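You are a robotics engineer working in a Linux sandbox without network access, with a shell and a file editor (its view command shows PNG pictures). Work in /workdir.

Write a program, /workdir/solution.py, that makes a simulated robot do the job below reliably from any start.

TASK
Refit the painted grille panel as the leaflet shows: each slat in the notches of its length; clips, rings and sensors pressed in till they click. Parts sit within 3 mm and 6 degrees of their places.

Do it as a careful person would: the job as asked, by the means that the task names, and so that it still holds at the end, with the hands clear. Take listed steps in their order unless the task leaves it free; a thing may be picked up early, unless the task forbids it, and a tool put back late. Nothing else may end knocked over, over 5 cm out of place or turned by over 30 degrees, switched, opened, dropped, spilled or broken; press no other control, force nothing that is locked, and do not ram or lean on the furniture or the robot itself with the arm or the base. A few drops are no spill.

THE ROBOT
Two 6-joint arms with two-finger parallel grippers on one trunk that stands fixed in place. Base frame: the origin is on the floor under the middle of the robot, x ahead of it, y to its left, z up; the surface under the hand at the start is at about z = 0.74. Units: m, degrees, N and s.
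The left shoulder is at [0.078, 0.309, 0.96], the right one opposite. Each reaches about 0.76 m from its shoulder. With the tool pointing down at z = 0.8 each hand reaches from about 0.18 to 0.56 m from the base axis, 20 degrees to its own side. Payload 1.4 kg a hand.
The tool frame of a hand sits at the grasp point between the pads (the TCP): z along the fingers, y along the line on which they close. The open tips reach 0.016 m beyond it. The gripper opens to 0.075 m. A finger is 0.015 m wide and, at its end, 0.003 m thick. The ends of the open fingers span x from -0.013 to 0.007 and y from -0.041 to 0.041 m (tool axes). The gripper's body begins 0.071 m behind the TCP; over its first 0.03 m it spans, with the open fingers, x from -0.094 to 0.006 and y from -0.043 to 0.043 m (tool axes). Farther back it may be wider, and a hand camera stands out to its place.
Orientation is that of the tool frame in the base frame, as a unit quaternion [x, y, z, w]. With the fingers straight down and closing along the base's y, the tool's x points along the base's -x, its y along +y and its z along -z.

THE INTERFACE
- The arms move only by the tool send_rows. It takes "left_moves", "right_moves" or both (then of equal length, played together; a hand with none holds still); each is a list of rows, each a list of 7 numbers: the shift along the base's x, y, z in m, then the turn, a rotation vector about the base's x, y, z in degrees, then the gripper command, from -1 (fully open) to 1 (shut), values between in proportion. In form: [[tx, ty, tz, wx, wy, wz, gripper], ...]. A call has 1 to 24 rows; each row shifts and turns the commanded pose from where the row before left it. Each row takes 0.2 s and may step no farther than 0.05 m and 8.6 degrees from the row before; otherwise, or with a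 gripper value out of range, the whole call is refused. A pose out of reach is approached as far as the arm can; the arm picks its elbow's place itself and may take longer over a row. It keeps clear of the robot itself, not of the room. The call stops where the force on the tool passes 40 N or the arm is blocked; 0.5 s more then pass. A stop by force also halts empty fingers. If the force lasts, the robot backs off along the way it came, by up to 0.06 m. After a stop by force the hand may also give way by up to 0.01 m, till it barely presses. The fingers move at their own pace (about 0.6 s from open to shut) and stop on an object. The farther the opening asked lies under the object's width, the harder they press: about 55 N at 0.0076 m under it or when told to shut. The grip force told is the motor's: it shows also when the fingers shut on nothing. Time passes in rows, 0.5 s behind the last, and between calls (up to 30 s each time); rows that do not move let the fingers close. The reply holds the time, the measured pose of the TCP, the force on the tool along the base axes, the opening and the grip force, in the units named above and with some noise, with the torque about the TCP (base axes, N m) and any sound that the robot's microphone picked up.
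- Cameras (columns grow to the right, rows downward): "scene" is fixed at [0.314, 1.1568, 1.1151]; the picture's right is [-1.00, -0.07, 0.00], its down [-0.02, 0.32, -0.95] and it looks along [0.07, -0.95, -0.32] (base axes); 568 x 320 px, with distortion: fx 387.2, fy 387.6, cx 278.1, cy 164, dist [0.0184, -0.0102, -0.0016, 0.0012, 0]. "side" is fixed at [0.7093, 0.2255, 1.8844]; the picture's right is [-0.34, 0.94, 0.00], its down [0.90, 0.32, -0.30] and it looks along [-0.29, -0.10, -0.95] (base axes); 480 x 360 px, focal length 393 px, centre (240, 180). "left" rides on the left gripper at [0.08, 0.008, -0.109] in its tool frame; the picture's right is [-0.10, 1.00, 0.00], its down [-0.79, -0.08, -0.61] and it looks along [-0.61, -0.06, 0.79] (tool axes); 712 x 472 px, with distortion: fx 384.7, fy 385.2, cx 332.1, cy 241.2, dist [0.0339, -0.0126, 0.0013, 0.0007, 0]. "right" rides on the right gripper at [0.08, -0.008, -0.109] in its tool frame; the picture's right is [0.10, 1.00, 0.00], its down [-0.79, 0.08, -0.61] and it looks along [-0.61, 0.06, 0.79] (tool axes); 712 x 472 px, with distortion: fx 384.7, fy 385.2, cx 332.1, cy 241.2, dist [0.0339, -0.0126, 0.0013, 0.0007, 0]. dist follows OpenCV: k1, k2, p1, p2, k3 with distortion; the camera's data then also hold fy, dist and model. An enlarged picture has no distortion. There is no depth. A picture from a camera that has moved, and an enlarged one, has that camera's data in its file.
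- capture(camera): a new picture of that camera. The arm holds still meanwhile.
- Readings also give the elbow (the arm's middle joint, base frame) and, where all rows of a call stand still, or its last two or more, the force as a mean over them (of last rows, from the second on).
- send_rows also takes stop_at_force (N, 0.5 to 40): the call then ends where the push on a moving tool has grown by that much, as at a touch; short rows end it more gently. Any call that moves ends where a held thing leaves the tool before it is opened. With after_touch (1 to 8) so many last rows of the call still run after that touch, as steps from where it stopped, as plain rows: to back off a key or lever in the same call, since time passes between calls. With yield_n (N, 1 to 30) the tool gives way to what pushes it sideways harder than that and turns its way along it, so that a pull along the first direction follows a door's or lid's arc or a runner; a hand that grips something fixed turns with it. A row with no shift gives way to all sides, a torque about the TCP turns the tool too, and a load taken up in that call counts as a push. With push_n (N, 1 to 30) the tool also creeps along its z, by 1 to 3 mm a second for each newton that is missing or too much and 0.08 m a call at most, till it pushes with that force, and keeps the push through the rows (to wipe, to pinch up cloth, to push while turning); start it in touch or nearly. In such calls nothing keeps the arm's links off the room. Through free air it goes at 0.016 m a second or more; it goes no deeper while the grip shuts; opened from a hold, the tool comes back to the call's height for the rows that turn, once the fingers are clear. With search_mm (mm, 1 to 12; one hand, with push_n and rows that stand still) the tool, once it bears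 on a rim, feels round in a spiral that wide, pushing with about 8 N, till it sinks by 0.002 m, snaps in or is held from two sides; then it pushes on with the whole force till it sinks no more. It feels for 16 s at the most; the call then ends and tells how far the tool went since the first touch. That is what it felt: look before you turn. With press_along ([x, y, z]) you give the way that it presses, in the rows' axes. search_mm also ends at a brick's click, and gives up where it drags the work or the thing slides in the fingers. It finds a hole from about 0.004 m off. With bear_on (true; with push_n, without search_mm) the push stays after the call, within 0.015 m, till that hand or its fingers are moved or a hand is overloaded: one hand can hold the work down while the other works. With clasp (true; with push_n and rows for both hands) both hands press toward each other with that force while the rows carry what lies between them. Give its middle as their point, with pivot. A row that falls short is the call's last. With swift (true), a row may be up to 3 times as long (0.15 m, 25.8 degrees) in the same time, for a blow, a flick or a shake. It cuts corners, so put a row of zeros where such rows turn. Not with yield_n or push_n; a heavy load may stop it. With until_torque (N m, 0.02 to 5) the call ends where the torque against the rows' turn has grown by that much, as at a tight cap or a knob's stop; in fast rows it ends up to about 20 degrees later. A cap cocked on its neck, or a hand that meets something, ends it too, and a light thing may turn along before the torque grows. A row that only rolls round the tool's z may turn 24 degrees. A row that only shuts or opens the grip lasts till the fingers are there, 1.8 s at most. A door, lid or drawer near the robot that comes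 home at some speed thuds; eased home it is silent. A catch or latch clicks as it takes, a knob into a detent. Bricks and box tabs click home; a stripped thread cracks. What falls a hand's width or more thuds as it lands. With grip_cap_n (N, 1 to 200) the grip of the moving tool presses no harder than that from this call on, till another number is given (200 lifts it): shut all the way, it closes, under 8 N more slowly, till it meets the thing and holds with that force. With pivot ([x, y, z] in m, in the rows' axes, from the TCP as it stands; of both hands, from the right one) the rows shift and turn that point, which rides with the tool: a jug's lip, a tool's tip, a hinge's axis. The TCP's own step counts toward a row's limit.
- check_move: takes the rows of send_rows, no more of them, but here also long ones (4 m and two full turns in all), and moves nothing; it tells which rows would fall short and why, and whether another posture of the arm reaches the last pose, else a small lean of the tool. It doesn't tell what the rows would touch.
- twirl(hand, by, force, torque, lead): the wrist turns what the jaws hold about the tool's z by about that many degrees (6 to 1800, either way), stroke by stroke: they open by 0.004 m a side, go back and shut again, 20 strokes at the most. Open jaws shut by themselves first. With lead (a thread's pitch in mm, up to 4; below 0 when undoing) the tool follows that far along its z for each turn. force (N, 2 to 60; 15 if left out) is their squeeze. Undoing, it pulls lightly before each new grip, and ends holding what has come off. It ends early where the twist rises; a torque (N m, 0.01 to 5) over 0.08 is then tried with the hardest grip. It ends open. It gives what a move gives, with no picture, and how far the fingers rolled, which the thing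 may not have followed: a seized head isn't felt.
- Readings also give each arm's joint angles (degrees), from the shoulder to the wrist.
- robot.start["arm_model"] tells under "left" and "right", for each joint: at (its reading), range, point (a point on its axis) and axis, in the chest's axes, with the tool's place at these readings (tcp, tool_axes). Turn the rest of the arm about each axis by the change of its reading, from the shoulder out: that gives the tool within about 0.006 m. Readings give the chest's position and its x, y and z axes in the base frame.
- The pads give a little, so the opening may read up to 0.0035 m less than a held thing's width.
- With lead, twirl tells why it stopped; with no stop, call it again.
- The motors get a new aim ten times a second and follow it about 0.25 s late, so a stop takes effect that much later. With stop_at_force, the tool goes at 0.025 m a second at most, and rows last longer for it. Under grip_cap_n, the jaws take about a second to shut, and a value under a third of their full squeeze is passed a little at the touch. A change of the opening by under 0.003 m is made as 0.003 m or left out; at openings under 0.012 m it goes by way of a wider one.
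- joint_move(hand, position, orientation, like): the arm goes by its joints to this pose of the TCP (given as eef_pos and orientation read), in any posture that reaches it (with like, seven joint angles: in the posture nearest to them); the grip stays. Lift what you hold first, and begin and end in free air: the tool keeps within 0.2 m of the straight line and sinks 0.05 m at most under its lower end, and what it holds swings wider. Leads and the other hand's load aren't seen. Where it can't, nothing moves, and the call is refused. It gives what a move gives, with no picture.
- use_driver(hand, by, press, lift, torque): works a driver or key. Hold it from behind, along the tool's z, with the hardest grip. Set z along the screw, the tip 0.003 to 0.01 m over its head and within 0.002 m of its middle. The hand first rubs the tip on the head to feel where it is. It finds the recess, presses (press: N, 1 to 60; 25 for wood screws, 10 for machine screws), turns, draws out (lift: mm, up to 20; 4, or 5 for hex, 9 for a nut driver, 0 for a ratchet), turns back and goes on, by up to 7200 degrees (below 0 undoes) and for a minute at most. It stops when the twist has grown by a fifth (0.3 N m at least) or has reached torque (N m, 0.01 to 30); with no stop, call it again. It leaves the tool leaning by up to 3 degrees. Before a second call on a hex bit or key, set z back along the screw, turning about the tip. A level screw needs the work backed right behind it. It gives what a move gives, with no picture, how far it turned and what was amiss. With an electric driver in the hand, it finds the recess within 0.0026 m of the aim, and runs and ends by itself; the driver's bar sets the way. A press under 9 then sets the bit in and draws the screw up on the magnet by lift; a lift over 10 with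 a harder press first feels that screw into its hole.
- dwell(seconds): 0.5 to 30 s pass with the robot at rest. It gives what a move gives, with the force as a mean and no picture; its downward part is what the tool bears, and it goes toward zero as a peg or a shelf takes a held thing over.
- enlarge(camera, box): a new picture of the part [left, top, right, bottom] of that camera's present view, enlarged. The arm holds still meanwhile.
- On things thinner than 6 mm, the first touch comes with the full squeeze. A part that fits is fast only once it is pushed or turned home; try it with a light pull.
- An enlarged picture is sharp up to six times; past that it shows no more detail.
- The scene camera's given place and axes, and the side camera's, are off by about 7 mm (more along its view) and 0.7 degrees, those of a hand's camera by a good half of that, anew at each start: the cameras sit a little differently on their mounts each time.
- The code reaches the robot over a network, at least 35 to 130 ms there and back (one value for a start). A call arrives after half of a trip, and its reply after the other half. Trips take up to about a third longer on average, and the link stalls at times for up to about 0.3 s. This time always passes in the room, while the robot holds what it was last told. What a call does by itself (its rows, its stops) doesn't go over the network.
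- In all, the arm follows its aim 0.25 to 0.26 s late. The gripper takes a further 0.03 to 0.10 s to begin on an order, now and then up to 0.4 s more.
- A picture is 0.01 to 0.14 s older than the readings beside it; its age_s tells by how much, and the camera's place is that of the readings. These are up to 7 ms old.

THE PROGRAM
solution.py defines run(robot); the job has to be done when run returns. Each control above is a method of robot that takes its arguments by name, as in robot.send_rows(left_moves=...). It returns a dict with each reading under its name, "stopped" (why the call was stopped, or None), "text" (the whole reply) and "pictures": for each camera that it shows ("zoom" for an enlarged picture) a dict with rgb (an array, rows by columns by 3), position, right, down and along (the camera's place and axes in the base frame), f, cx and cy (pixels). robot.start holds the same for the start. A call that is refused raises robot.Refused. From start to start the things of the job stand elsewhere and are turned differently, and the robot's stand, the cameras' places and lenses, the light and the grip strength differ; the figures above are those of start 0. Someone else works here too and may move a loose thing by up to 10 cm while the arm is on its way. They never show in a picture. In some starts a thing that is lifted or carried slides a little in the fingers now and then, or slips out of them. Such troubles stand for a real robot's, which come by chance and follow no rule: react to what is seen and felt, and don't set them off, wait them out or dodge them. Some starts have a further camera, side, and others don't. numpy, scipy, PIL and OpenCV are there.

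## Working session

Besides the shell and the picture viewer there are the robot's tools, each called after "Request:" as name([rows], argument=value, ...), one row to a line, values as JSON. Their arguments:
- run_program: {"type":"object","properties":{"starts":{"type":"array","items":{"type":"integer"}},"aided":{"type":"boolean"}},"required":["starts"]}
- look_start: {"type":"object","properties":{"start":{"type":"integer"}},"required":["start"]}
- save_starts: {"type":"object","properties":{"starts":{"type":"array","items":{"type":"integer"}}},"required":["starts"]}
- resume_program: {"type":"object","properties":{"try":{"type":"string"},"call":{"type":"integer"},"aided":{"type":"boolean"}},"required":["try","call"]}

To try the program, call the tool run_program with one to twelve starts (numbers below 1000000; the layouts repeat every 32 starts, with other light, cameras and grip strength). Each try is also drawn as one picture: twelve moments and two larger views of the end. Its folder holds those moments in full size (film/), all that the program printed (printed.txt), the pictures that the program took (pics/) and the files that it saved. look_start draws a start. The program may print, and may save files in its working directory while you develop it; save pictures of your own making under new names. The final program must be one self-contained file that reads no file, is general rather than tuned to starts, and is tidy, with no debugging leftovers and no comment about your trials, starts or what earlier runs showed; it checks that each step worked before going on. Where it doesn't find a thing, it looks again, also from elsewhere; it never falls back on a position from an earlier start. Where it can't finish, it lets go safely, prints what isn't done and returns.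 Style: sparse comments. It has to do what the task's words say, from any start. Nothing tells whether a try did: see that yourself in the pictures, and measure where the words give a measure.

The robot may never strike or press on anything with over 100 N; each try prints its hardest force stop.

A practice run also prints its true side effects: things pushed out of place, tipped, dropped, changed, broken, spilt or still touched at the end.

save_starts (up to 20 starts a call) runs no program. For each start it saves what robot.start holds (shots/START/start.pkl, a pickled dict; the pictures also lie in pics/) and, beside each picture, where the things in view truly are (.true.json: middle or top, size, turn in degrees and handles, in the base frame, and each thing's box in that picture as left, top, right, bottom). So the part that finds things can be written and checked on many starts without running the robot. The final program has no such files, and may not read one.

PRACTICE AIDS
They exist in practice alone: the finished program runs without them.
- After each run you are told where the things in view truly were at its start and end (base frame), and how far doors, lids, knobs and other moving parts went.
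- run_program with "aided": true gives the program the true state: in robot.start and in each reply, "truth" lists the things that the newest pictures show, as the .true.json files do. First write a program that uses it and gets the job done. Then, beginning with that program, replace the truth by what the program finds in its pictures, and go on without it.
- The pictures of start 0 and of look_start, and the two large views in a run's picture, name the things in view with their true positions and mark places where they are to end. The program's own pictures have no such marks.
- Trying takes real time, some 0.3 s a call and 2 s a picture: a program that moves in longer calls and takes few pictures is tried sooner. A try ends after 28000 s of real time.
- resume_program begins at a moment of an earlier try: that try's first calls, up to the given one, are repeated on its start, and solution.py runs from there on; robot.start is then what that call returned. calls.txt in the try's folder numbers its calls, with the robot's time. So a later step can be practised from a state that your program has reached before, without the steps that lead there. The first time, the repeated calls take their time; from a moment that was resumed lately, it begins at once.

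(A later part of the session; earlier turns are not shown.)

View /workdir/tmp/a.png

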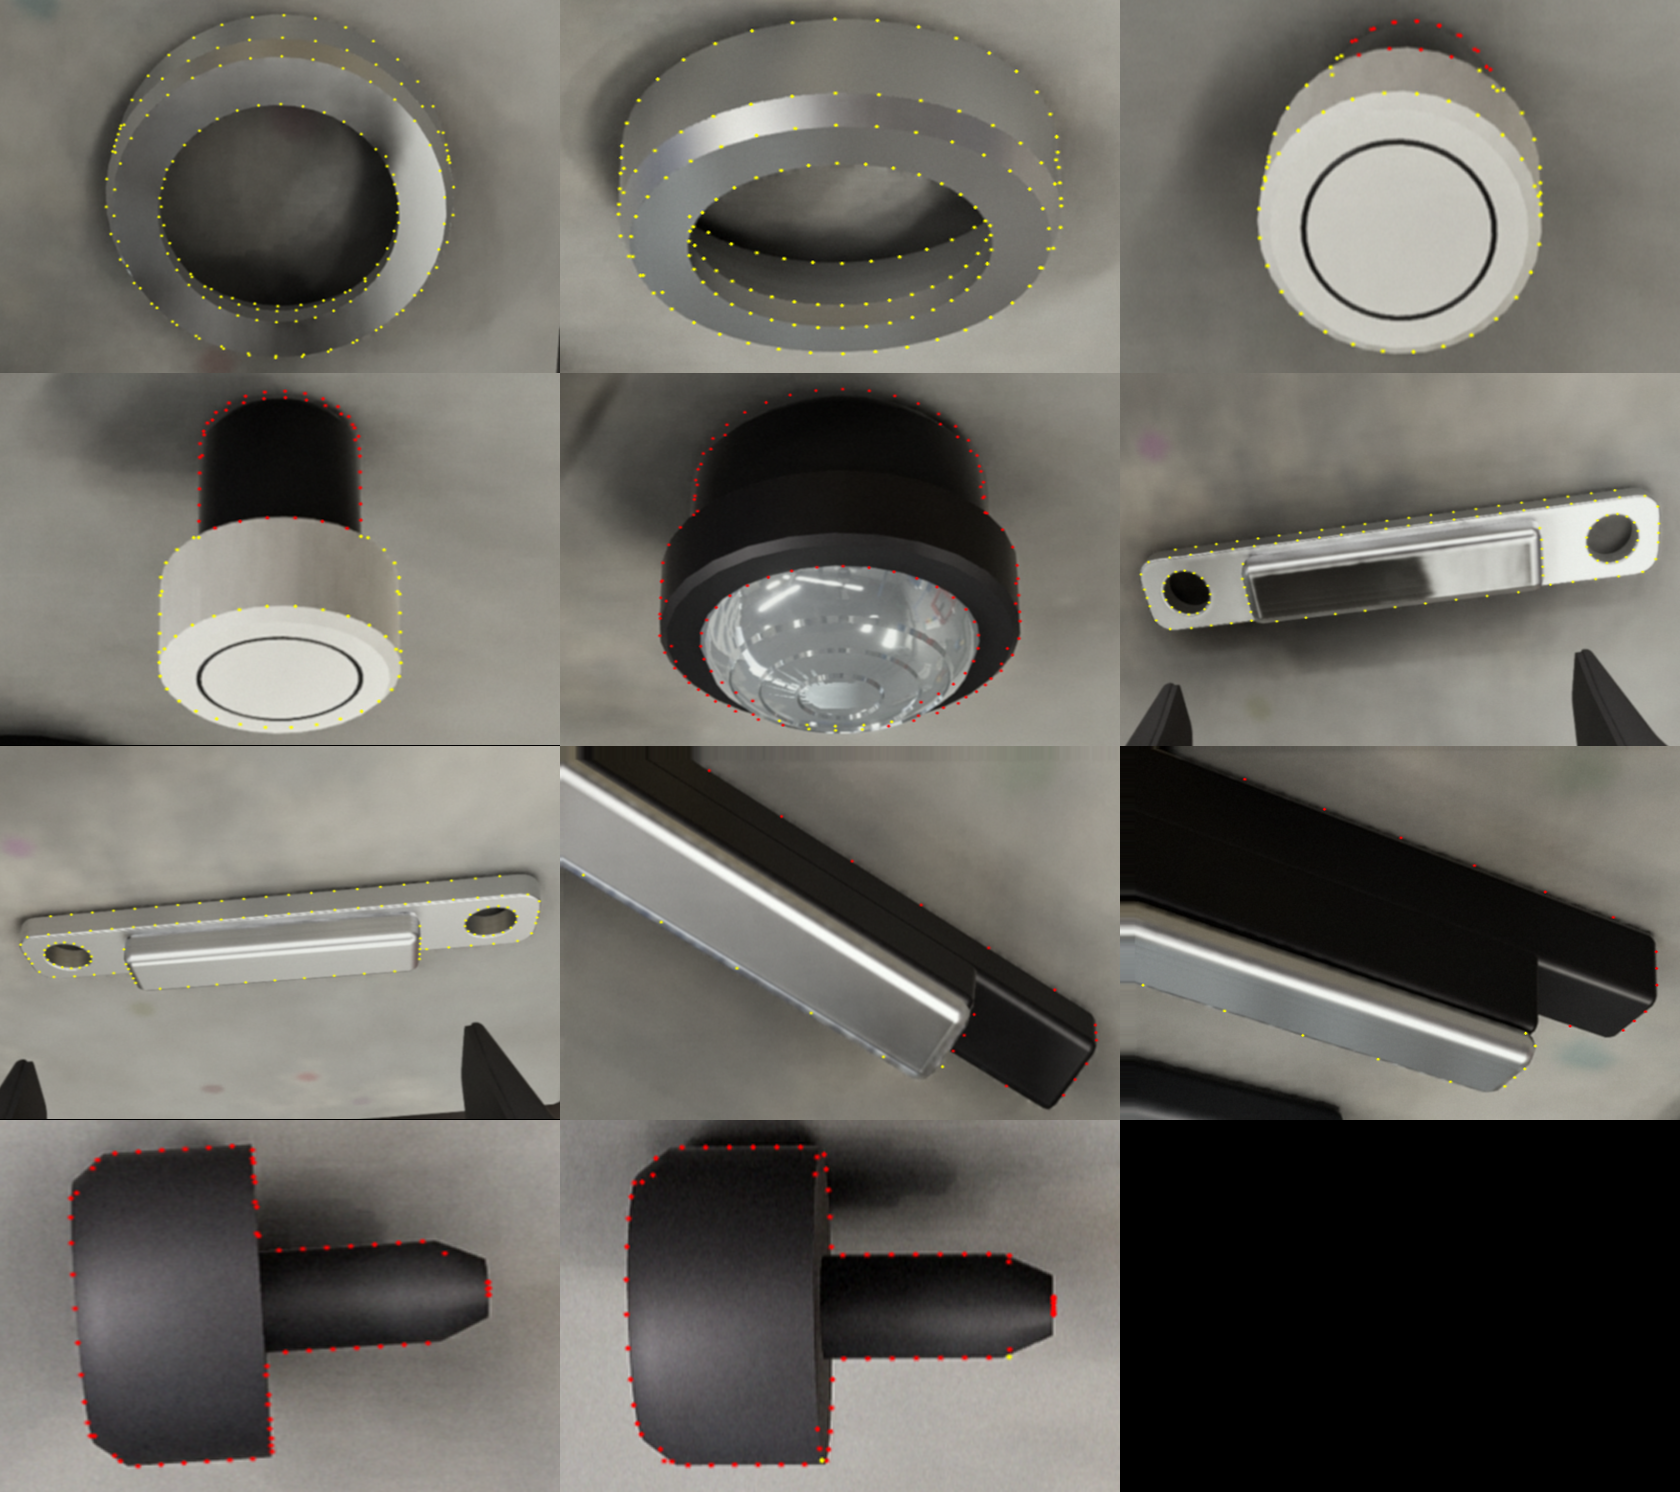

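```bash
cd /workdir && ls -la . src && cat src/a_geom.py && cat src/b_shapes.py
```

```text
.:
total 132
drwxr-xr-x  9 agent agent  4096 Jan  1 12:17 .
drwxr-xr-x 22 root  root   4096 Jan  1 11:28 ..
drwxr-xr-x  2 agent agent  4096 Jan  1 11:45 __pycache__
-rw-r--r--  1 agent agent  6778 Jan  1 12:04 ba0.py
-rw-r--r--  1 agent agent  1632 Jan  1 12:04 ba1.py
-rw-r--r--  1 agent agent   206 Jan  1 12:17 build.py
-rw-r--r--  1 agent agent 25008 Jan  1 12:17 core.py
-rw-r--r--  1 agent agent  3445 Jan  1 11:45 devlib.py
-rw-r--r--  1 agent agent   843 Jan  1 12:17 dv.py
-rw-r--r--  1 agent agent  4361 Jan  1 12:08 fing.py
-rw-r--r--  1 agent agent  1422 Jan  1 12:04 kin0.py
-rw-r--r--  1 agent agent  3023 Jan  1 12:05 kin1.py
-rw-r--r--  1 agent agent  3143 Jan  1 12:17 meas.py
-rw-r--r--  1 agent agent  1001 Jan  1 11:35 mont.py
drwxr-xr-x  2 agent agent  4096 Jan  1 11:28 pics
drwxr-xr-x 10 agent agent  4096 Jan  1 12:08 runs
drwxr-xr-x 26 agent agent  4096 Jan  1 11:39 shots
-rw-r--r--  1 agent agent   358 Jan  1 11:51 showlog.py
-rw-r--r--  1 agent agent  1278 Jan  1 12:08 solution.py
drwxr-xr-x  2 agent agent  4096 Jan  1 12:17 src
drwxr-xr-x  3 agent agent  4096 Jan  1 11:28 start0
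-rw-r--r--  1 agent agent  1221 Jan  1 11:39 tab.py
drwxr-xr-x  2 agent agent  4096 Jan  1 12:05 tmp
-rw-r--r--  1 agent agent  1039 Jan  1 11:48 vis0.py

src:
total 40
drwxr-xr-x 2 agent agent  4096 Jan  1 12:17 .
drwxr-xr-x 9 agent agent  4096 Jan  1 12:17 ..
-rw-r--r-- 1 agent agent  1739 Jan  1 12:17 a_geom.py
-rw-r--r-- 1 agent agent 12906 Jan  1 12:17 b_shapes.py
-rw-r--r-- 1 agent agent 10363 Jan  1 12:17 c_vision.py
"""Refits the grille panel: slats, side trims, clips, fog lights, rings and sensors, in the leaflet's order."""
import itertools

import cv2
import numpy as np
from scipy.spatial import ConvexHull
from scipy.spatial.transform import Rotation

cv2.setNumThreads(1)
MM = 1e-3
DEG = np.pi / 180
UP = np.array([0.0, 0.0, 1.0])


# ---------------------------------------------------------------- poses

def unit(v):
    v = np.asarray(v, float)
    return v / np.maximum(np.linalg.norm(v, axis=-1, keepdims=True), 1e-12)


def norm(v):
    return float(np.linalg.norm(v))


def rot(vector):
    return cv2.Rodrigues(np.array(vector, float))[0]


def rotvec(R):
    return Rotation.from_matrix(R).as_rotvec()


def pose(R=None, p=(0, 0, 0)):
    T = np.eye(4)
    if R is not None:
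        T[:3, :3] = R
    T[:3, 3] = p
    return T


def shift(x=0.0, y=0.0, z=0.0):
    return pose(p=(x, y, z))


def spin(angle):
    return pose(rot([0, 0, angle]))


def inv(T):
    return pose(T[:3, :3].T, -T[:3, :3].T @ T[:3, 3])


def apply(T, points):
    return np.asarray(points, float) @ T[:3, :3].T + T[:3, 3]


def nudge(T, step):
    """T shifted by step[:3] and turned about its own origin by step[3:], both in the outer axes."""
    return pose(rot(step[3:]) @ T[:3, :3], T[:3, 3] + step[:3])


def gap(A, B):
    """The step that nudges A onto B."""
    return np.r_[B[:3, 3] - A[:3, 3], rotvec(B[:3, :3] @ A[:3, :3].T)]


def heading(v):
    return float(np.arctan2(v[1], v[0]))


def wrap(angle, period=2 * np.pi):
    return (angle + period / 2) % period - period / 2


def angle_between(a, b):
    return float(np.arccos(np.clip(unit(a) @ unit(b), -1, 1)))


def turn_onto(a, b):
    return rot(unit(np.cross(a, b)) * angle_between(a, b))


# ---------------------------------------------------------------- shapes (given in mm)

PLAIN, DARK, WHITE, CHROME = range(4)
FACES = 20


def facets(corners):
    planes = ConvexHull(corners).equations
    planes = planes[np.unique(planes.round(5) + 0.0, axis=0, return_index=True)[1]]
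    return planes[np.arange(FACES) % len(planes)]


class Shape:
    """Convex solids with a tone each, and points along the edges that a camera may see."""

    def __init__(self):
        self.edges, self.corners, self.tones, self.probes = [], [], [], []

    def solid(self, corners, tone=PLAIN):
        self.corners.append(np.array(corners, float) * MM)
        self.tones.append(tone)

    def prism(self, outline, low, high, tone=PLAIN):
        self.solid([(x, y, z) for x, y in outline for z in (low, high)], tone)

    def line(self, a, b, step, out=(0, 0, 0), bulge=0.0, margin=1.0):
        """With a bulge, this is the axis of a rounded edge, of which only the outline shows."""
        a, b = np.array(a, float), np.array(b, float)
        length = norm(b - a)
        count = max(int(round((length - 2 * margin) / step)), 1)
        for s in margin + (np.arange(count) + 0.5) * (length - 2 * margin) / count:
            self.edges.append(np.r_[(a + (b - a) * s / length) * MM, unit(b - a), out, bulge * MM])

    def circle(self, r, z, count, at=(0, 0), span=(0, 2 * np.pi)):
        for a in span[0] + (np.arange(count) + 0.5) * (span[1] - span[0]) / count:
            c, s = np.cos(a), np.sin(a)
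            self.edges.append(np.r_[np.array([at[0] + r * c, at[1] + r * s, z]) * MM, -s, c, 0, 0, 0, 0, 0])

    def drum(self, r0, z0, r1, z1, tone, at=(0, 0)):
        a = np.arange(16) * np.pi / 8
        self.solid([(at[0] + r * np.cos(b), at[1] + r * np.sin(b), z) for r, z in ((r0, z0), (r1, z1)) for b in a], tone)

    def flanks(self, r, z0, z1, step, at=(0, 0)):
        for side in (1, -1):
            self.line((*at, z0), (*at, z1), step, bulge=side * r, margin=0.5)

    def bar(self, x, y, z, tone, step, rounding=0.0, skip=()):
        self.solid(list(itertools.product(x, y, z)), tone)
        inner = np.array([x, y, z], float) + [rounding, -rounding]
        for axis in range(3):
            u, v = [k for k in range(3) if k != axis]
            for i, j in itertools.product((0, 1), (0, 1)):
                out = np.zeros(3)
                out[[u, v]] = 2 * i - 1, 2 * j - 1
                if any(out @ face > 0 for face in skip):
                    continue
                a = np.zeros(3)
                a[[u, v]] = inner[u, i], inner[v, j]
                b = a.copy()
                a[axis], b[axis] = inner[axis]
                self.line(a, b, step if norm(b - a) > 30 else 2.5, out, rounding, margin=0.5)

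    def probe(self, tone, points):
        self.probes += [np.r_[np.array(p) * MM, tone] for p in points]

    def done(self):
        self.edges = np.array(self.edges).reshape(-1, 10)
        self.probes = np.array(self.probes).reshape(-1, 4)
        self.tones = np.array(self.tones)
        self.planes = np.array([facets(c) for c in self.corners])
        self.middles = np.array([c.mean(0) for c in self.corners])
        self.radii = np.array([np.linalg.norm(c - c.mean(0), axis=1).max() for c in self.corners])
        self.hull = np.vstack(self.corners)
        self.hull = self.hull[ConvexHull(self.hull).vertices]
        self.middle = (self.hull.min(0) + self.hull.max(0)) / 2
        self.radius = np.linalg.norm(self.hull - self.middle, axis=1).max()
        return self


def around(r, z, count=8):
    return [(r * np.cos(a), r * np.sin(a), z) for a in np.arange(count) * 2 * np.pi / count]


# The world's frame is the panel's: origin in the middle of its top face, x away from the robot, y to the left.
TABLE = -28 * MM
NOTCH_X = (-39, -13, 13, 39)
NOTCH_DEPTH = 10.5
BOSSES = [(x, side * (110 + x / 4)) for side in (1, -1) for x in (-57, 57)]
BOSS_HEIGHT = 6
FOG_HOLES = [(22, 181), (22, -181)]
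SENSOR_HOLES = [(-44, 166), (-44, -166)]


def panel_shape():
    s = Shape()
    for side in (1, -1):
        def at(x, y, z=0):
            return x, side * (y + x / 4), z

        for z, step in ((0, 9), (-22, 20)):
            s.line((75, 0, z), (75, side * 203, z), step)
            s.line((-75, 0, z), (-75, side * 181, z), step)
            s.line((58, side * 220, z), (-14, side * 220, z), step * 0.6)
            s.line((-28, side * 215.64, z), (-65, side * 195.45, z), step * 0.6)
        for x in (53, -53):
            s.line((x, 0, 0), at(x, 98), 8)
        walls = [-53] + [x + d for x in NOTCH_X for d in (-5.8, 5.8)] + [53]
        for a, b in zip(walls[::2], walls[1::2]):
            s.line(at(a, 98), at(b, 98), 3.5, margin=1.5)
            s.prism([at(x, y)[:2] for x in (a, b) for y in (98, 113)], -22, 0)
        for x in NOTCH_X:
            end = side * (110.8 + x / 4)
            s.line((x - 5.8, end, 0), (x + 5.8, end, 0), 3, margin=1.5)
            for wall in (x - 5.8, x + 5.8):
                s.line(at(wall, 98), (wall, end, 0), 3, margin=1.5)
        s.prism([at(-75, 112)[:2], at(75, 112)[:2], (75, side * 220), (-20, side * 220), (-75, side * 190)], -22, 0)
        s.prism([(side * x, y * (113 + side * x / 4)) for x in (53, 75) for y in (1, -1)], -22, 0)
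    s.prism([(x, y * (98 + x / 4)) for x in (53, -53) for y in (1, -1)], -22, -19.5, DARK)
    s.prism([(x, y) for x in (91, -91) for y in (236, -236)], -28, -22)
    for x, y in ((80, 60), (80, -60), (-80, 60), (-80, -60), (0, 225), (0, -225)):
        dx, dy = (5, 12) if x else (12, 5)
        s.prism([(x + i * dx, y + j * dy) for i in (1, -1) for j in (1, -1)], -22, -12)
    for xy in BOSSES:
        s.drum(5.8, 0, 5.8, BOSS_HEIGHT, DARK, xy)
        s.circle(5.8, 0, 10, xy)
        s.circle(5.6, BOSS_HEIGHT - 0.2, 10, xy)
    for xy in FOG_HOLES:
        s.circle(21.3, 0, 32, xy)
    for xy in SENSOR_HOLES:
        s.circle(8, 0, 16, xy)
    return s.done()


def slat_shape(half, eh=10, cap=15, cz=18, r1=0.8, r2=1.5, cw=5, top=22):
    s = Shape()
    s.bar((-half, half), (-5, 5), (0, eh), DARK, 9, r1)
    s.bar((cap - half, half - cap), (-5, 5), (eh, cz), DARK, 9, r1, skip=[-UP])
    s.bar((cap - half, half - cap), (-cw, cw), (cz, top), CHROME, 9, r2, skip=[-UP])
    s.probe(DARK, [(e * (half - x), y, 9) for e in (1, -1) for x in (4, 8, 11) for y in (-2, 2)])
    s.probe(DARK, [(x * (half - 20), y, z) for x in (-1, -0.5, 0, 0.5, 1) for y in (-4.9, 4.9) for z in (6, 12)])
    return s.done()


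def trim_shape(th=4, hr=6.6, hx=58.75, L=71, W=11, rl=40, rw=7.5, top=16, r1=0.3, r2=1.5, cr=6):
    s = Shape()
    s.prism([(x * a, y * b) for x in (1, -1) for y in (1, -1) for a, b in ((L, W - cr * 0.6), (L - cr * 0.6, W))], 0, th, CHROME)
    for side in (1, -1):
        for z in (0, th):
            s.line((cr - L, side * W, z), (L - cr, side * W, z), 6)
            s.line((side * L, cr - W, z), (side * L, W - cr, z), 3)
        s.circle(hr, th, 16, (side * hx, 0))
    for k, (x, y) in enumerate(((1, 1), (-1, 1), (-1, -1), (1, -1))):
        s.circle(cr, th, 2, (x * (L - cr), y * (W - cr)), (k * np.pi / 2, (k + 1) * np.pi / 2))
    s.bar((-rl, rl), (-rw, rw), (th, top), CHROME, 8, r2, skip=[-UP])
    return s.done()


def clip_shape(sr=3, tr=1.8, tz=3, hz=14, hr=9.5, cz=23, cr=7.5, top=25):
    s = Shape()
    s.drum(tr, 0, sr, tz, DARK)
    s.drum(sr, tz, sr, hz, DARK)
    s.drum(hr, hz, hr, cz, DARK)
    s.drum(hr, cz, cr, top, DARK)
    for r, z, count in ((tr, 0, 8), (sr, tz, 8), (hr, hz, 28), (hr, cz, 28), (cr, top, 24)):
        s.circle(r, z, count)
    s.flanks(sr, tz, hz, 1.4)
    s.flanks(hr, hz, cz, 1.4)
    s.probe(DARK, [(0, 0, z) for z in (4, 7, 10, 19)] + around(6, 17) + around(5.5, 22))
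    return s.done()


def fog_shape(br=20.5, fz=16, fr=24, cz=24.5, cr=22.5, tz=26, lr=18.5, top=34, b0=20.5, bz=1.0):
    s = Shape()
    s.drum(br, bz, br, fz, DARK)
    s.drum(b0, 0, br, bz, DARK)
    s.drum(fr, fz, fr, cz, DARK)
    s.drum(fr, cz, cr, tz, DARK)
    s.drum(lr, tz, 13, 31, CHROME)
    s.drum(13, 31, 4, top, CHROME)
    for r, z in ((b0, 0), (br, bz), (fr, fz), (fr, cz), (cr, tz), (lr, tz)):
        s.circle(r, z, 36)
    s.flanks(br, bz, fz, 2.5)
    s.flanks(fr, fz, cz, 2.5)
    s.probe(DARK, around(21.7, 25, 12) + around(20, 6, 12))
    s.probe(CHROME, around(8, 32.3))
    return s.done()


def ring_shape(R=29, cz=12, cr=27, top=14, ir=19.5, lz=10, br=24.6):
    s = Shape()
    for k in range(12):
        turns = (k * np.pi / 6, (k + 1) * np.pi / 6)
        for section in (((br + 0.9, 0), (R, 0), (R, lz), (br + 0.9, lz)), ((ir + 0.7, lz), (R, lz), (R, cz), (cr, top), (ir + 0.7, top))):
            s.solid([(r * np.cos(a), r * np.sin(a), z) for r, z in section for a in turns], CHROME)
    for r, z in ((R, 0), (R, cz), (cr, top), (ir, top), (ir, lz), (br, 0)):
        s.circle(r, z, 36)
    s.flanks(R, 0, cz, 2.5)
    return s.done()


def sensor_shape(sr=7.5, hz=16, hr=11, cz=24.5, cr=9.7, top=26, b0=7.0, bz=1.0):
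    s = Shape()
    s.drum(b0, 0, sr, bz, DARK)
    s.drum(sr, bz, sr, hz, DARK)
    s.drum(hr, hz, hr, cz, WHITE)
    s.drum(hr, cz, cr, top, WHITE)
    for r, z, count in ((b0, 0, 24), (sr, bz, 24), (hr, hz, 28), (hr, cz, 28)):
        s.circle(r, z, count)
    s.flanks(sr, bz, hz, 1.8)
    s.flanks(hr, hz, cz, 1.8)
    s.probe(WHITE, around(4, 26) + [(0, 0, 26)])
    s.probe(DARK, around(7.2, 5))
    return s.done()


def hand_shape(width, eye):
    """The gripper in its tool frame, with its camera at eye."""
    s = Shape()
    for side in (1, -1):
        def at(x, y, z):
            return x, side * (y + width / MM / 2), z

        levels = ((15.8, -7.3, 2.9), (-11.9, -30, 7.7), (-34.7, -52, 17.2), (-48, -76, 28), (-52, -94, 30), (-71, -94, 30))
        for pair in zip(levels, levels[1:]):
            s.solid([at(x, y, z) for z, back, thick in pair for x in (6.3, back) for y in (0, thick)], DARK)
        s.line(at(6.3, 2.86, 15.3), at(6.3, 7.65, -11.9), 2.5, margin=3)
        s.line(at(6.3, 7.65, -11.9), at(6.3, 14.3, -27.9), 2.5, margin=2)
        for y in (1.0, 1.45, 1.9):
            s.line(at(6.3, y - 0.2, 15.3), at(6.3, y + 0.2, 15.3), 1, margin=0)
        s.line(at(4.5, 0, 15.3), at(-7.3, 0, 15.3), 2.2, margin=1.5)
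        s.line(at(-7.3, 0, 15.3), at(-35.6, 0.92, -19.7), 3, margin=4)
    s.prism([(x, y) for x in (-94, 9) for y in (-47, 47)], -88, -59, DARK)
    s.drum(31, -88, 31, -200, DARK, (-44, 0))
    x, y, z = eye / MM + (7.5, 0, -9.5)
    s.solid([(x + a, y + b, z + c) for a, c in ((16, -2), (2, 16), (-16, 2), (-2, -16)) for b in (12, -12)], DARK)
    s.solid([(a, y * (a > 0) + b, z + c) for a in (-15, x) for b in (4, -4) for c in (4, -4)], DARK)
    return s.done()


class Scene:
    """Placed shapes, for rays and distances."""

    def __init__(self, placed):
        planes = []
        for shape, T in placed:
            normals = shape.planes[..., :3] @ T[:3, :3].T
            planes.append(np.dstack([normals, shape.planes[..., 3] - normals @ T[:3, 3]]))
        self.planes = np.concatenate(planes)
        self.middles = np.vstack([apply(T, shape.middles) for shape, T in placed])
        self.radii = np.concatenate([shape.radii for shape, _ in placed])
        self.tones = np.concatenate([shape.tones for shape, _ in placed])
        self.owners = np.concatenate([np.full(len(shape.radii), k) for k, (shape, _) in enumerate(placed)])

    def cast(self, eye, rays, grow=0.0):
        """Depth, tone and owner of what each unit ray meets first. A solid round the eye doesn't count."""
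        grow = np.broadcast_to(grow, self.radii.shape)
        offset = self.middles - eye
        along = rays @ offset.T
        ray, solid = np.nonzero((offset ** 2).sum(1) - along ** 2 < (self.radii + 2 * np.abs(grow)) ** 2)
        room = grow[:, None] - self.planes[..., :3] @ eye - self.planes[..., 3]
        slope = np.einsum("pfk,pk->pf", self.planes[solid, :, :3], rays[ray])
        t = room[solid] / np.where(np.abs(slope) < 1e-12, 1e-12, slope)
        enter = np.where(slope < 0, t, -1).max(1)
        hit = (enter < np.where(slope >= 0, t, 9).min(1)) & (enter > 0.03)
        depths = np.full(along.shape, np.inf)
        depths[ray[hit], solid[hit]] = enter[hit]
        first = depths.argmin(1)
        depth = depths.min(1)
        met = np.isfinite(depth)
        return depth, np.where(met, self.tones[first], PLAIN), np.where(met, self.owners[first], -1)

    def clearance(self, points, limit=0.03):
        """For each point, about how far it is from the nearest solid, up to limit."""
        apart = (points ** 2).sum(1)[:, None] - 2 * points @ self.middles.T + (self.middles ** 2).sum(1)
        point, solid = np.nonzero(apart < (self.radii + limit) ** 2)
        planes = self.planes[solid]
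        result = np.full(len(points), limit)
        np.minimum.at(result, point, (np.einsum("pfk,pk->pf", planes[..., :3], points[point]) + planes[..., 3]).max(1))
        return result
```

```bash
cd /workdir && cat src/c_vision.py && cat devlib.py && cat build.py && cat dv.py
```

```text
# ---------------------------------------------------------------- pictures and model fitting

LINEAR = ((np.arange(256) / 255) ** 2.2).astype(np.float32)


def camera_pose(picture):
    u, _, vt = np.linalg.svd(np.array([picture["right"], picture["down"], picture["along"]], float).T)
    return pose(u @ vt, picture["position"])


def edge_maps(rgb, spread):
    """How well each pixel lies on an edge: 16 maps by the way it brightens, then 8 by direction alone."""
    tone = cv2.GaussianBlur(rgb.astype(np.float32), (0, 0), 0.9)
    gx, gy = cv2.Sobel(tone, -1, 1, 0, scale=1 / 8), cv2.Sobel(tone, -1, 0, 1, scale=1 / 8)
    red = gx[..., 0] ** 2 + gy[..., 0] ** 2 > gx[..., 2] ** 2 + gy[..., 2] ** 2
    gx, gy = np.where(red, gx[..., 0], gx[..., 2]), np.where(red, gy[..., 0], gy[..., 2])
    size, angle = cv2.cartToPolar(gx, gy)
    size = np.maximum(size - 0.9 * cv2.blur(size, (7, 7)), 0) ** 2
    strength = (255 * size / (size + 1.5)).astype(np.uint8)
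    way = (angle * (64 / np.pi) + 0.5).astype(np.uint8) & 127
    table = np.zeros(256, np.uint8)
    kernel = cv2.getStructuringElement(cv2.MORPH_ELLIPSE, (2 * spread + 1,) * 2)
    maps = []
    for k in range(16):
        table[:128] = 255 * np.clip((32 - np.abs(wrap(np.arange(128) * 360 / 128 - 22.5 * k, 360))) / 16, 0, 1)
        agree = cv2.multiply(cv2.LUT(way, table), strength, scale=1 / 255)
        maps.append(cv2.blur(cv2.dilate(agree, kernel), (3, 3)))
    return np.array(maps + [np.maximum(maps[k], maps[k + 8]) for k in range(8)])


def map_index(normals, signs):
    way = np.round(np.arctan2(normals[..., 1], normals[..., 0]) * 8 / np.pi).astype(int)
    return np.where(signs == 0, 16 + way % 8, (way + 8 * (signs < 0)) % 16)


class View:
    """A picture, where it was taken from (T), and the shapes that ride with the camera."""

    def __init__(self, picture, T, riders=()):
        self.rgb = np.ascontiguousarray(picture["rgb"], np.uint8)
        self.T = T
        self.riders = list(riders)
        self.f = np.array([picture["f"], picture.get("fy", picture["f"])], float)
        self.centre = np.array([picture["cx"], picture["cy"]], float) - 0.5
        self.dist = np.array(picture.get("dist", np.zeros(5)), float)
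        self.size = np.array(self.rgb.shape[1::-1])
        self.light = cv2.GaussianBlur(LINEAR[self.rgb], (0, 0), 0.7)
        self.maps = {}
        rough = self.rgb[::8, ::8].reshape(-1, 3).astype(float)
        grey = rough[(np.ptp(rough, axis=1) < 0.25 * rough.max(1)) & (rough.max(1) > 60)]
        self.grey = float(np.median(grey)) if len(grey) > 50 else 140.0

    @property
    def eye(self):
        return self.T[:3, 3]

    def project(self, points):
        local = (points - self.eye) @ self.T[:3, :3]
        depth = np.maximum(local[..., 2], 1e-3)
        x, y = local[..., 0] / depth, local[..., 1] / depth
        k1, k2, p1, p2, k3 = self.dist[:5]
        r = np.minimum(x * x + y * y, 2.0)
        gain = 1 + r * (k1 + r * (k2 + r * k3))
        return np.stack([x * gain + 2 * p1 * x * y + p2 * np.minimum(r + 2 * x * x, 6),
                         y * gain + p1 * np.minimum(r + 2 * y * y, 6) + 2 * p2 * x * y], -1) * self.f + self.centre

    def inside(self, uv, margin=4):
        return ((uv >= margin) & (uv <= self.size - 1 - margin)).all(-1)

    def hand(self):
        return [(shape, self.T @ T) for shape, T in self.riders]

    def edge_maps(self, spread):
        if spread not in self.maps:
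            self.maps[spread] = edge_maps(self.rgb, spread)
        return self.maps[spread]

    def colours(self, uv):
        uv = np.clip(np.round(uv).astype(int), 0, self.size - 1)
        return self.rgb[uv[..., 1], uv[..., 0]].astype(float)

    def edges_across(self, uv, normals, signs, reach):
        """Offsets and strengths of the three clearest edges along each normal."""
        steps = np.arange(-reach - 1, reach + 1.01, 0.5)
        line = uv[:, None] + steps[None, :, None] * normals[:, None]
        profile = 0
        for aside in (-1.2, 0, 1.2):
            at = (line + aside * normals[:, None, ::-1] * (1, -1)).astype(np.float32)
            profile = profile + cv2.remap(self.light, at[..., 0], at[..., 1], cv2.INTER_CUBIC, borderMode=cv2.BORDER_REPLICATE) / 3
        slope = profile[:, 2:] - profile[:, :-2]
        size = np.where(slope.sum(2) * signs[:, None] < 0, 0, np.sqrt((slope ** 2).sum(2)))
        a, b, c = size[:, :-2], size[:, 1:-1], size[:, 2:]
        offset = steps[2:-2] + 0.25 * (a - c) / np.minimum(a - 2 * b + c, -1e-9)
        strength = np.sqrt(((116 * slope[:, 1:-1] / (np.maximum(profile[:, 2:-2], 0) + 0.004) ** 0.55) ** 2).mean(2))
        strength = np.where((b > a) & (b >= c) & (strength > 1.5), strength, 0)
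        best = np.argsort(-strength, 1)[:, :3]
        return np.clip(np.take_along_axis(offset, best, 1), -99, 99), np.take_along_axis(strength, best, 1)


def outline(view, shape, T, others=(), margin=1.2 * MM):
    """The edge points of a shape that the view should show: points, tangents, and which side is the brighter."""
    points, tangents = apply(T, shape.edges[:, :3]), shape.edges[:, 3:6] @ T[:3, :3].T
    out, bulge = shape.edges[:, 6:9] @ T[:3, :3].T, shape.edges[:, 9]
    to_eye = view.eye - points
    square = to_eye - tangents * (to_eye * tangents).sum(1)[:, None]
    across = unit(np.cross(tangents, square))
    facing = (across * out).sum(1)
    k = np.minimum(np.abs(bulge) / np.maximum(np.linalg.norm(square, axis=1), 1e-6), 1)
    points = points + across * (bulge * np.where(facing < 0, -1, 1) * np.sqrt(1 - k * k))[:, None] + unit(square) * (np.abs(bulge) * k)[:, None]
    keep = view.inside(view.project(points)) & (np.linalg.norm(square, axis=1) > 0.2 * np.linalg.norm(to_eye, axis=1)) & (k < 0.9)
    keep &= (bulge == 0) | ~out.any(1) | (np.abs(facing) > 0.98)
    points, tangents, across = points[keep], tangents[keep], across[keep]
    if not len(points):
        return points, tangents, np.zeros(0)
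    scene = Scene([(shape, T)] + list(others) + view.hand())
    distance = np.linalg.norm(points - view.eye, axis=1)
    depth = scene.cast(view.eye, unit(points - view.eye), np.where(scene.owners == 0, -0.3 * MM, margin))[0]
    seen = depth > distance - 3 * margin
    aside = across * np.maximum(0.8 * MM, 1.3 * distance / view.f[0])[:, None]
    dark = (scene.cast(view.eye, unit(np.vstack([points + aside, points - aside]) - view.eye))[1] == DARK).reshape(2, -1)
    seen &= ~dark.all(0)
    return points[seen], tangents[seen], (dark[1].astype(float) - dark[0])[seen]


def image_edges(view, points, tangents):
    uv = view.project(points)
    along = unit(view.project(points + 1e-4 * tangents) - uv)
    return uv, along[:, ::-1] * (-1, 1)


def sensitivity(view, points, normals, pivot):
    """Pixels along each normal for a step of the shape about pivot."""
    local = (points - view.eye) @ view.T[:3, :3]
    g = np.c_[normals, -(normals * local[:, :2]).sum(1) / local[:, 2]] * view.f[0] / local[:, 2:] @ view.T[:3, :3].T
    return np.c_[g, np.cross(points - pivot, g)]


def moved(T, step, pivot):
    return nudge(shift(*pivot), step) @ shift(*-pivot) @ T


class Fit:
    """A fitted pose, the share of its edges that were found, and its covariance about the pivot."""

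    def __init__(self, T, score=0.0, count=0, cov=None):
        self.T, self.score, self.count = T, score, count
        self.cov = np.eye(6) if cov is None else cov


def best_steps(view, shape, T, steps, pivot, others=(), spread=2, keep=1):
    """The poses, out of many small steps from T, whose edges lie best on those of the picture."""
    points, tangents, signs = outline(view, shape, T, others)
    if len(points) < 8:
        return [T]
    some = np.unique(np.linspace(0, len(points) - 1, 110).astype(int))
    points, tangents, signs = points[some], tangents[some], signs[some]
    uv, normals = image_edges(view, points, tangents)
    flow = [sensitivity(view, points, np.tile(axis, (len(uv), 1)), pivot).astype(np.float32) for axis in np.eye(2)]
    u, v = [np.clip(uv[:, k].astype(np.float32) + 0.5 + steps.astype(np.float32) @ flow[k].T, 0, view.size[k] - 1).astype(np.int32) for k in (0, 1)]
    scores = view.edge_maps(spread)[map_index(normals, signs), v, u].mean(1)
    found = []
    for _ in range(keep):
        k = scores.argmax()
        found.append(moved(T, steps[k], pivot))
        scores[(np.abs(u - u[k]) + np.abs(v - v[k])).mean(1) < 2 * spread + 2] = -1
    return found


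def refine(views, shape, T, sigma, pivot=None, others=(), rounds=((5, 2.0), (3, 1.0), (3, 0.6)), anchor=None):
    """Pulls the shape's edges onto the pictures'. sigma (6 values or a covariance) holds it near anchor."""
    anchor = T if anchor is None else anchor
    pivot = apply(anchor, shape.middle) if pivot is None else pivot
    held = np.linalg.inv(np.diag(np.square(sigma)) if np.ndim(sigma) == 1 else sigma)
    local = apply(inv(anchor), pivot)
    for reach, width in rounds:
        centre = apply(T, local)
        rows = []
        for view in views:
            points, tangents, signs = outline(view, shape, T, others)
            if len(points):
                zoom = np.sqrt(max(view.f[0] / 400, 1))
                uv, normals = image_edges(view, points, tangents)
                offsets, strengths = view.edges_across(uv, normals, signs, int(np.ceil(reach * zoom)))
                rows.append((sensitivity(view, points, normals, centre) / zoom, offsets / zoom, strengths))
        if sum(len(row[0]) for row in rows) < 8:
            return Fit(T)
        J, offsets, strengths = (np.vstack(column) for column in zip(*rows))
        merit = strengths ** 2 / (strengths ** 2 + 9) * (strengths / (strengths.max(1, keepdims=True) + 1e-6)) ** 0.3
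        away = gap(anchor @ shift(*local), T @ shift(*local))
        step, each = np.zeros(6), np.arange(len(J))
        for _ in range(7):
            match = merit / (1 + ((offsets - (J @ step)[:, None]) / (1.5 * width)) ** 2) ** 2
            pick = match.argmax(1)
            weight = match[each, pick] / width ** 2
            known = J.T @ (J * weight[:, None]) + held
            step = np.linalg.solve(known, J.T @ (weight * offsets[each, pick]) - held @ away)
        T = moved(T, step, centre)
    close = np.abs(offsets - (J @ step)[:, None]) < 1.0
    return Fit(T, float((close * merit).max(1).mean()), len(J), np.linalg.inv(known))
import numpy as np, pickle, time
from scipy.spatial.transform import Rotation as Rot
BASE={'left':np.array([0.06,0.3]),'right':np.array([0.06,-0.3])}
def tool(yaw,tilt=0.0,side=0.0):
    """yaw: heading of the camera's view (tool -x); tilt>0: fingers point ahead, camera low"""
    D=np.diag([-1.0,1,-1])
    return (Rot.from_euler('z',yaw,degrees=True)*Rot.from_euler('y',-tilt,degrees=True)*Rot.from_euler('x',side,degrees=True)).as_matrix()@D
class Kin:
    def __init__(s,m,chest):
        k=[0,1,3,4,5,6]
        s.at=np.radians(np.array(m['at'])[k]); s.lim=np.radians(np.array(m['range'])[k])
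        s.pt=np.array(m['point'])[k]+chest; s.ax=np.array(m['axis'])[k]; s.ax/=np.linalg.norm(s.ax,axis=1)[:,None]
        s.tcp=np.array(m['tcp'])+chest; s.R=Rot.from_matrix(np.array(m['tool_axes']).T).as_matrix()
    def fk(s,q,full=False):
        R=np.eye(3); t=np.zeros(3); P=[];A=[]
        for i in range(6):
            P.append(R@s.pt[i]+t); A.append(R@s.ax[i])
            Q=Rot.from_rotvec(s.ax[i]*(q[i]-s.at[i])).as_matrix()
            t=t+R@(s.pt[i]-Q@s.pt[i]); R=R@Q
        p=R@s.tcp+t
        if full: return p,R@s.R,np.array(P),np.array(A)
        return p,R@s.R
    def ik(s,p,R,q=None):
        q=s.at.copy() if q is None else q.copy()
        for it in range(80):
            pp,RR,P,A=s.fk(q,True)
            e=np.r_[p-pp,0.2*Rot.from_matrix(R@RR.T).as_rotvec()]
            if np.linalg.norm(e)<1e-4: return q
            J=np.vstack([np.cross(A,pp-P).T,0.2*A.T])
            d=np.linalg.solve(J.T@J+1e-4*np.eye(6),J.T@e); d*=min(1,0.4/np.abs(d).max())
            q=np.clip(q+d,s.lim[:,0]+0.03,s.lim[:,1]-0.03); q[2]=max(q[2],np.radians(20))
        return None
class Arm:
    def __init__(s,robot,name,log):
        s.robot=robot; s.name=name; s.log=log; s.take(robot.start); s.cp=s.p.copy(); s.cR=s.R.copy(); s.g=-1.0
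        s.kin=Kin(robot.start['arm_model'][name],np.array(robot.start['chest position']))
    def take(s,r):
        s.r=r; n=s.name
        s.p=np.array(r[n+'_eef_pos']); s.R=Rot.from_quat(r[n+'_orientation']).as_matrix(); s.q=np.radians(np.array(r[n+'_joint angles'])[[0,1,3,4,5,6]])
        s.F=np.array(r[n+'_contact_force']); s.w=r[n+'_gripper_width']
    def move(s,p=None,R=None,g=None,step=0.04,**k):
        p=s.cp if p is None else np.array(p,float); R=s.cR if R is None else R
        if g is not None: s.g=g
        d=p-s.cp; w=Rot.from_matrix(R@s.cR.T).as_rotvec(degrees=True)
        n=int(max(1,np.ceil(np.linalg.norm(d)/step),np.ceil(np.linalg.norm(w)/8)))
        rows=[list(map(float,np.r_[d/n,w/n,s.g]))]*n
        for i in range(0,n,24):
            r=s.robot.send_rows(**{s.name+'_moves':rows[i:i+24]},**k); s.take(r)
            if r['stopped']: break
        s.cp=p.copy(); s.cR=R.copy()
        if r['stopped'] or k:
            print('stopped',r['stopped']); s.cp=s.p.copy(); s.cR=s.R.copy()
        return r
    def pic(s,cam=None,box=None,tag=''):
        cam=cam or s.name
        r=s.robot.capture(camera=cam) if box is None else s.robot.enlarge(camera=cam,box=[float(b) for b in box])
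        P=dict(r['pictures'][cam if box is None else 'zoom'])
        P.update(cam=cam,arm=s.name,q=s.q.copy(),p=s.p.copy(),R=s.R.copy(),w=s.w,F=s.F.copy(),tag=tag,truth=r.get('truth'),cp=s.cp.copy(),cR=s.cR.copy(),T=np.array(s.r[s.name+'_torque']))
        s.log.append(P); return P
def save(log,robot):
    pickle.dump((log,{k:v for k,v in robot.start.items()}),open('log.pkl','wb'))
import glob,sys
src=''.join(open(f).read() for f in sorted(glob.glob('/workdir/src/[a-z]_*.py')))
open('/workdir/core.py','w').write(src)
if 'final' in sys.argv: open('/workdir/solution.py','w').write(src)
from core import *
import pickle
from mont import mont
def draw(view,items,sc=1,others=(),crop=None):
    im=cv2.resize(view.rgb[:,:,::-1],None,fx=sc,fy=sc,interpolation=cv2.INTER_CUBIC); U=[]
    for k,(shape,T) in enumerate(items):
        p,t,s=outline(view,shape,T,list(others)+[x for j,x in enumerate(items) if j!=k])
        if not len(p): continue
        uv,n=image_edges(view,p,t); uv=(uv+0.5)*sc-0.5; U.append(uv)
        for u,nn,ss in zip(uv,n,s):
            cv2.circle(im,(int(u[0]*16),int(u[1]*16)),12,(0,255,255) if ss==0 else (0,0,255),-1,cv2.LINE_AA,4)
    if crop and U:
        U=np.vstack(U); c=(U.min(0)+U.max(0))/2; h=max(np.ptp(U[:,0])/1.5,np.ptp(U[:,1]))/2+crop
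        im=cv2.getRectSubPix(im,(int(h*3),int(h*2)),tuple(map(float,c)))
    return im
def grid(*axes):
    return np.array(list(itertools.product(*axes)))
```

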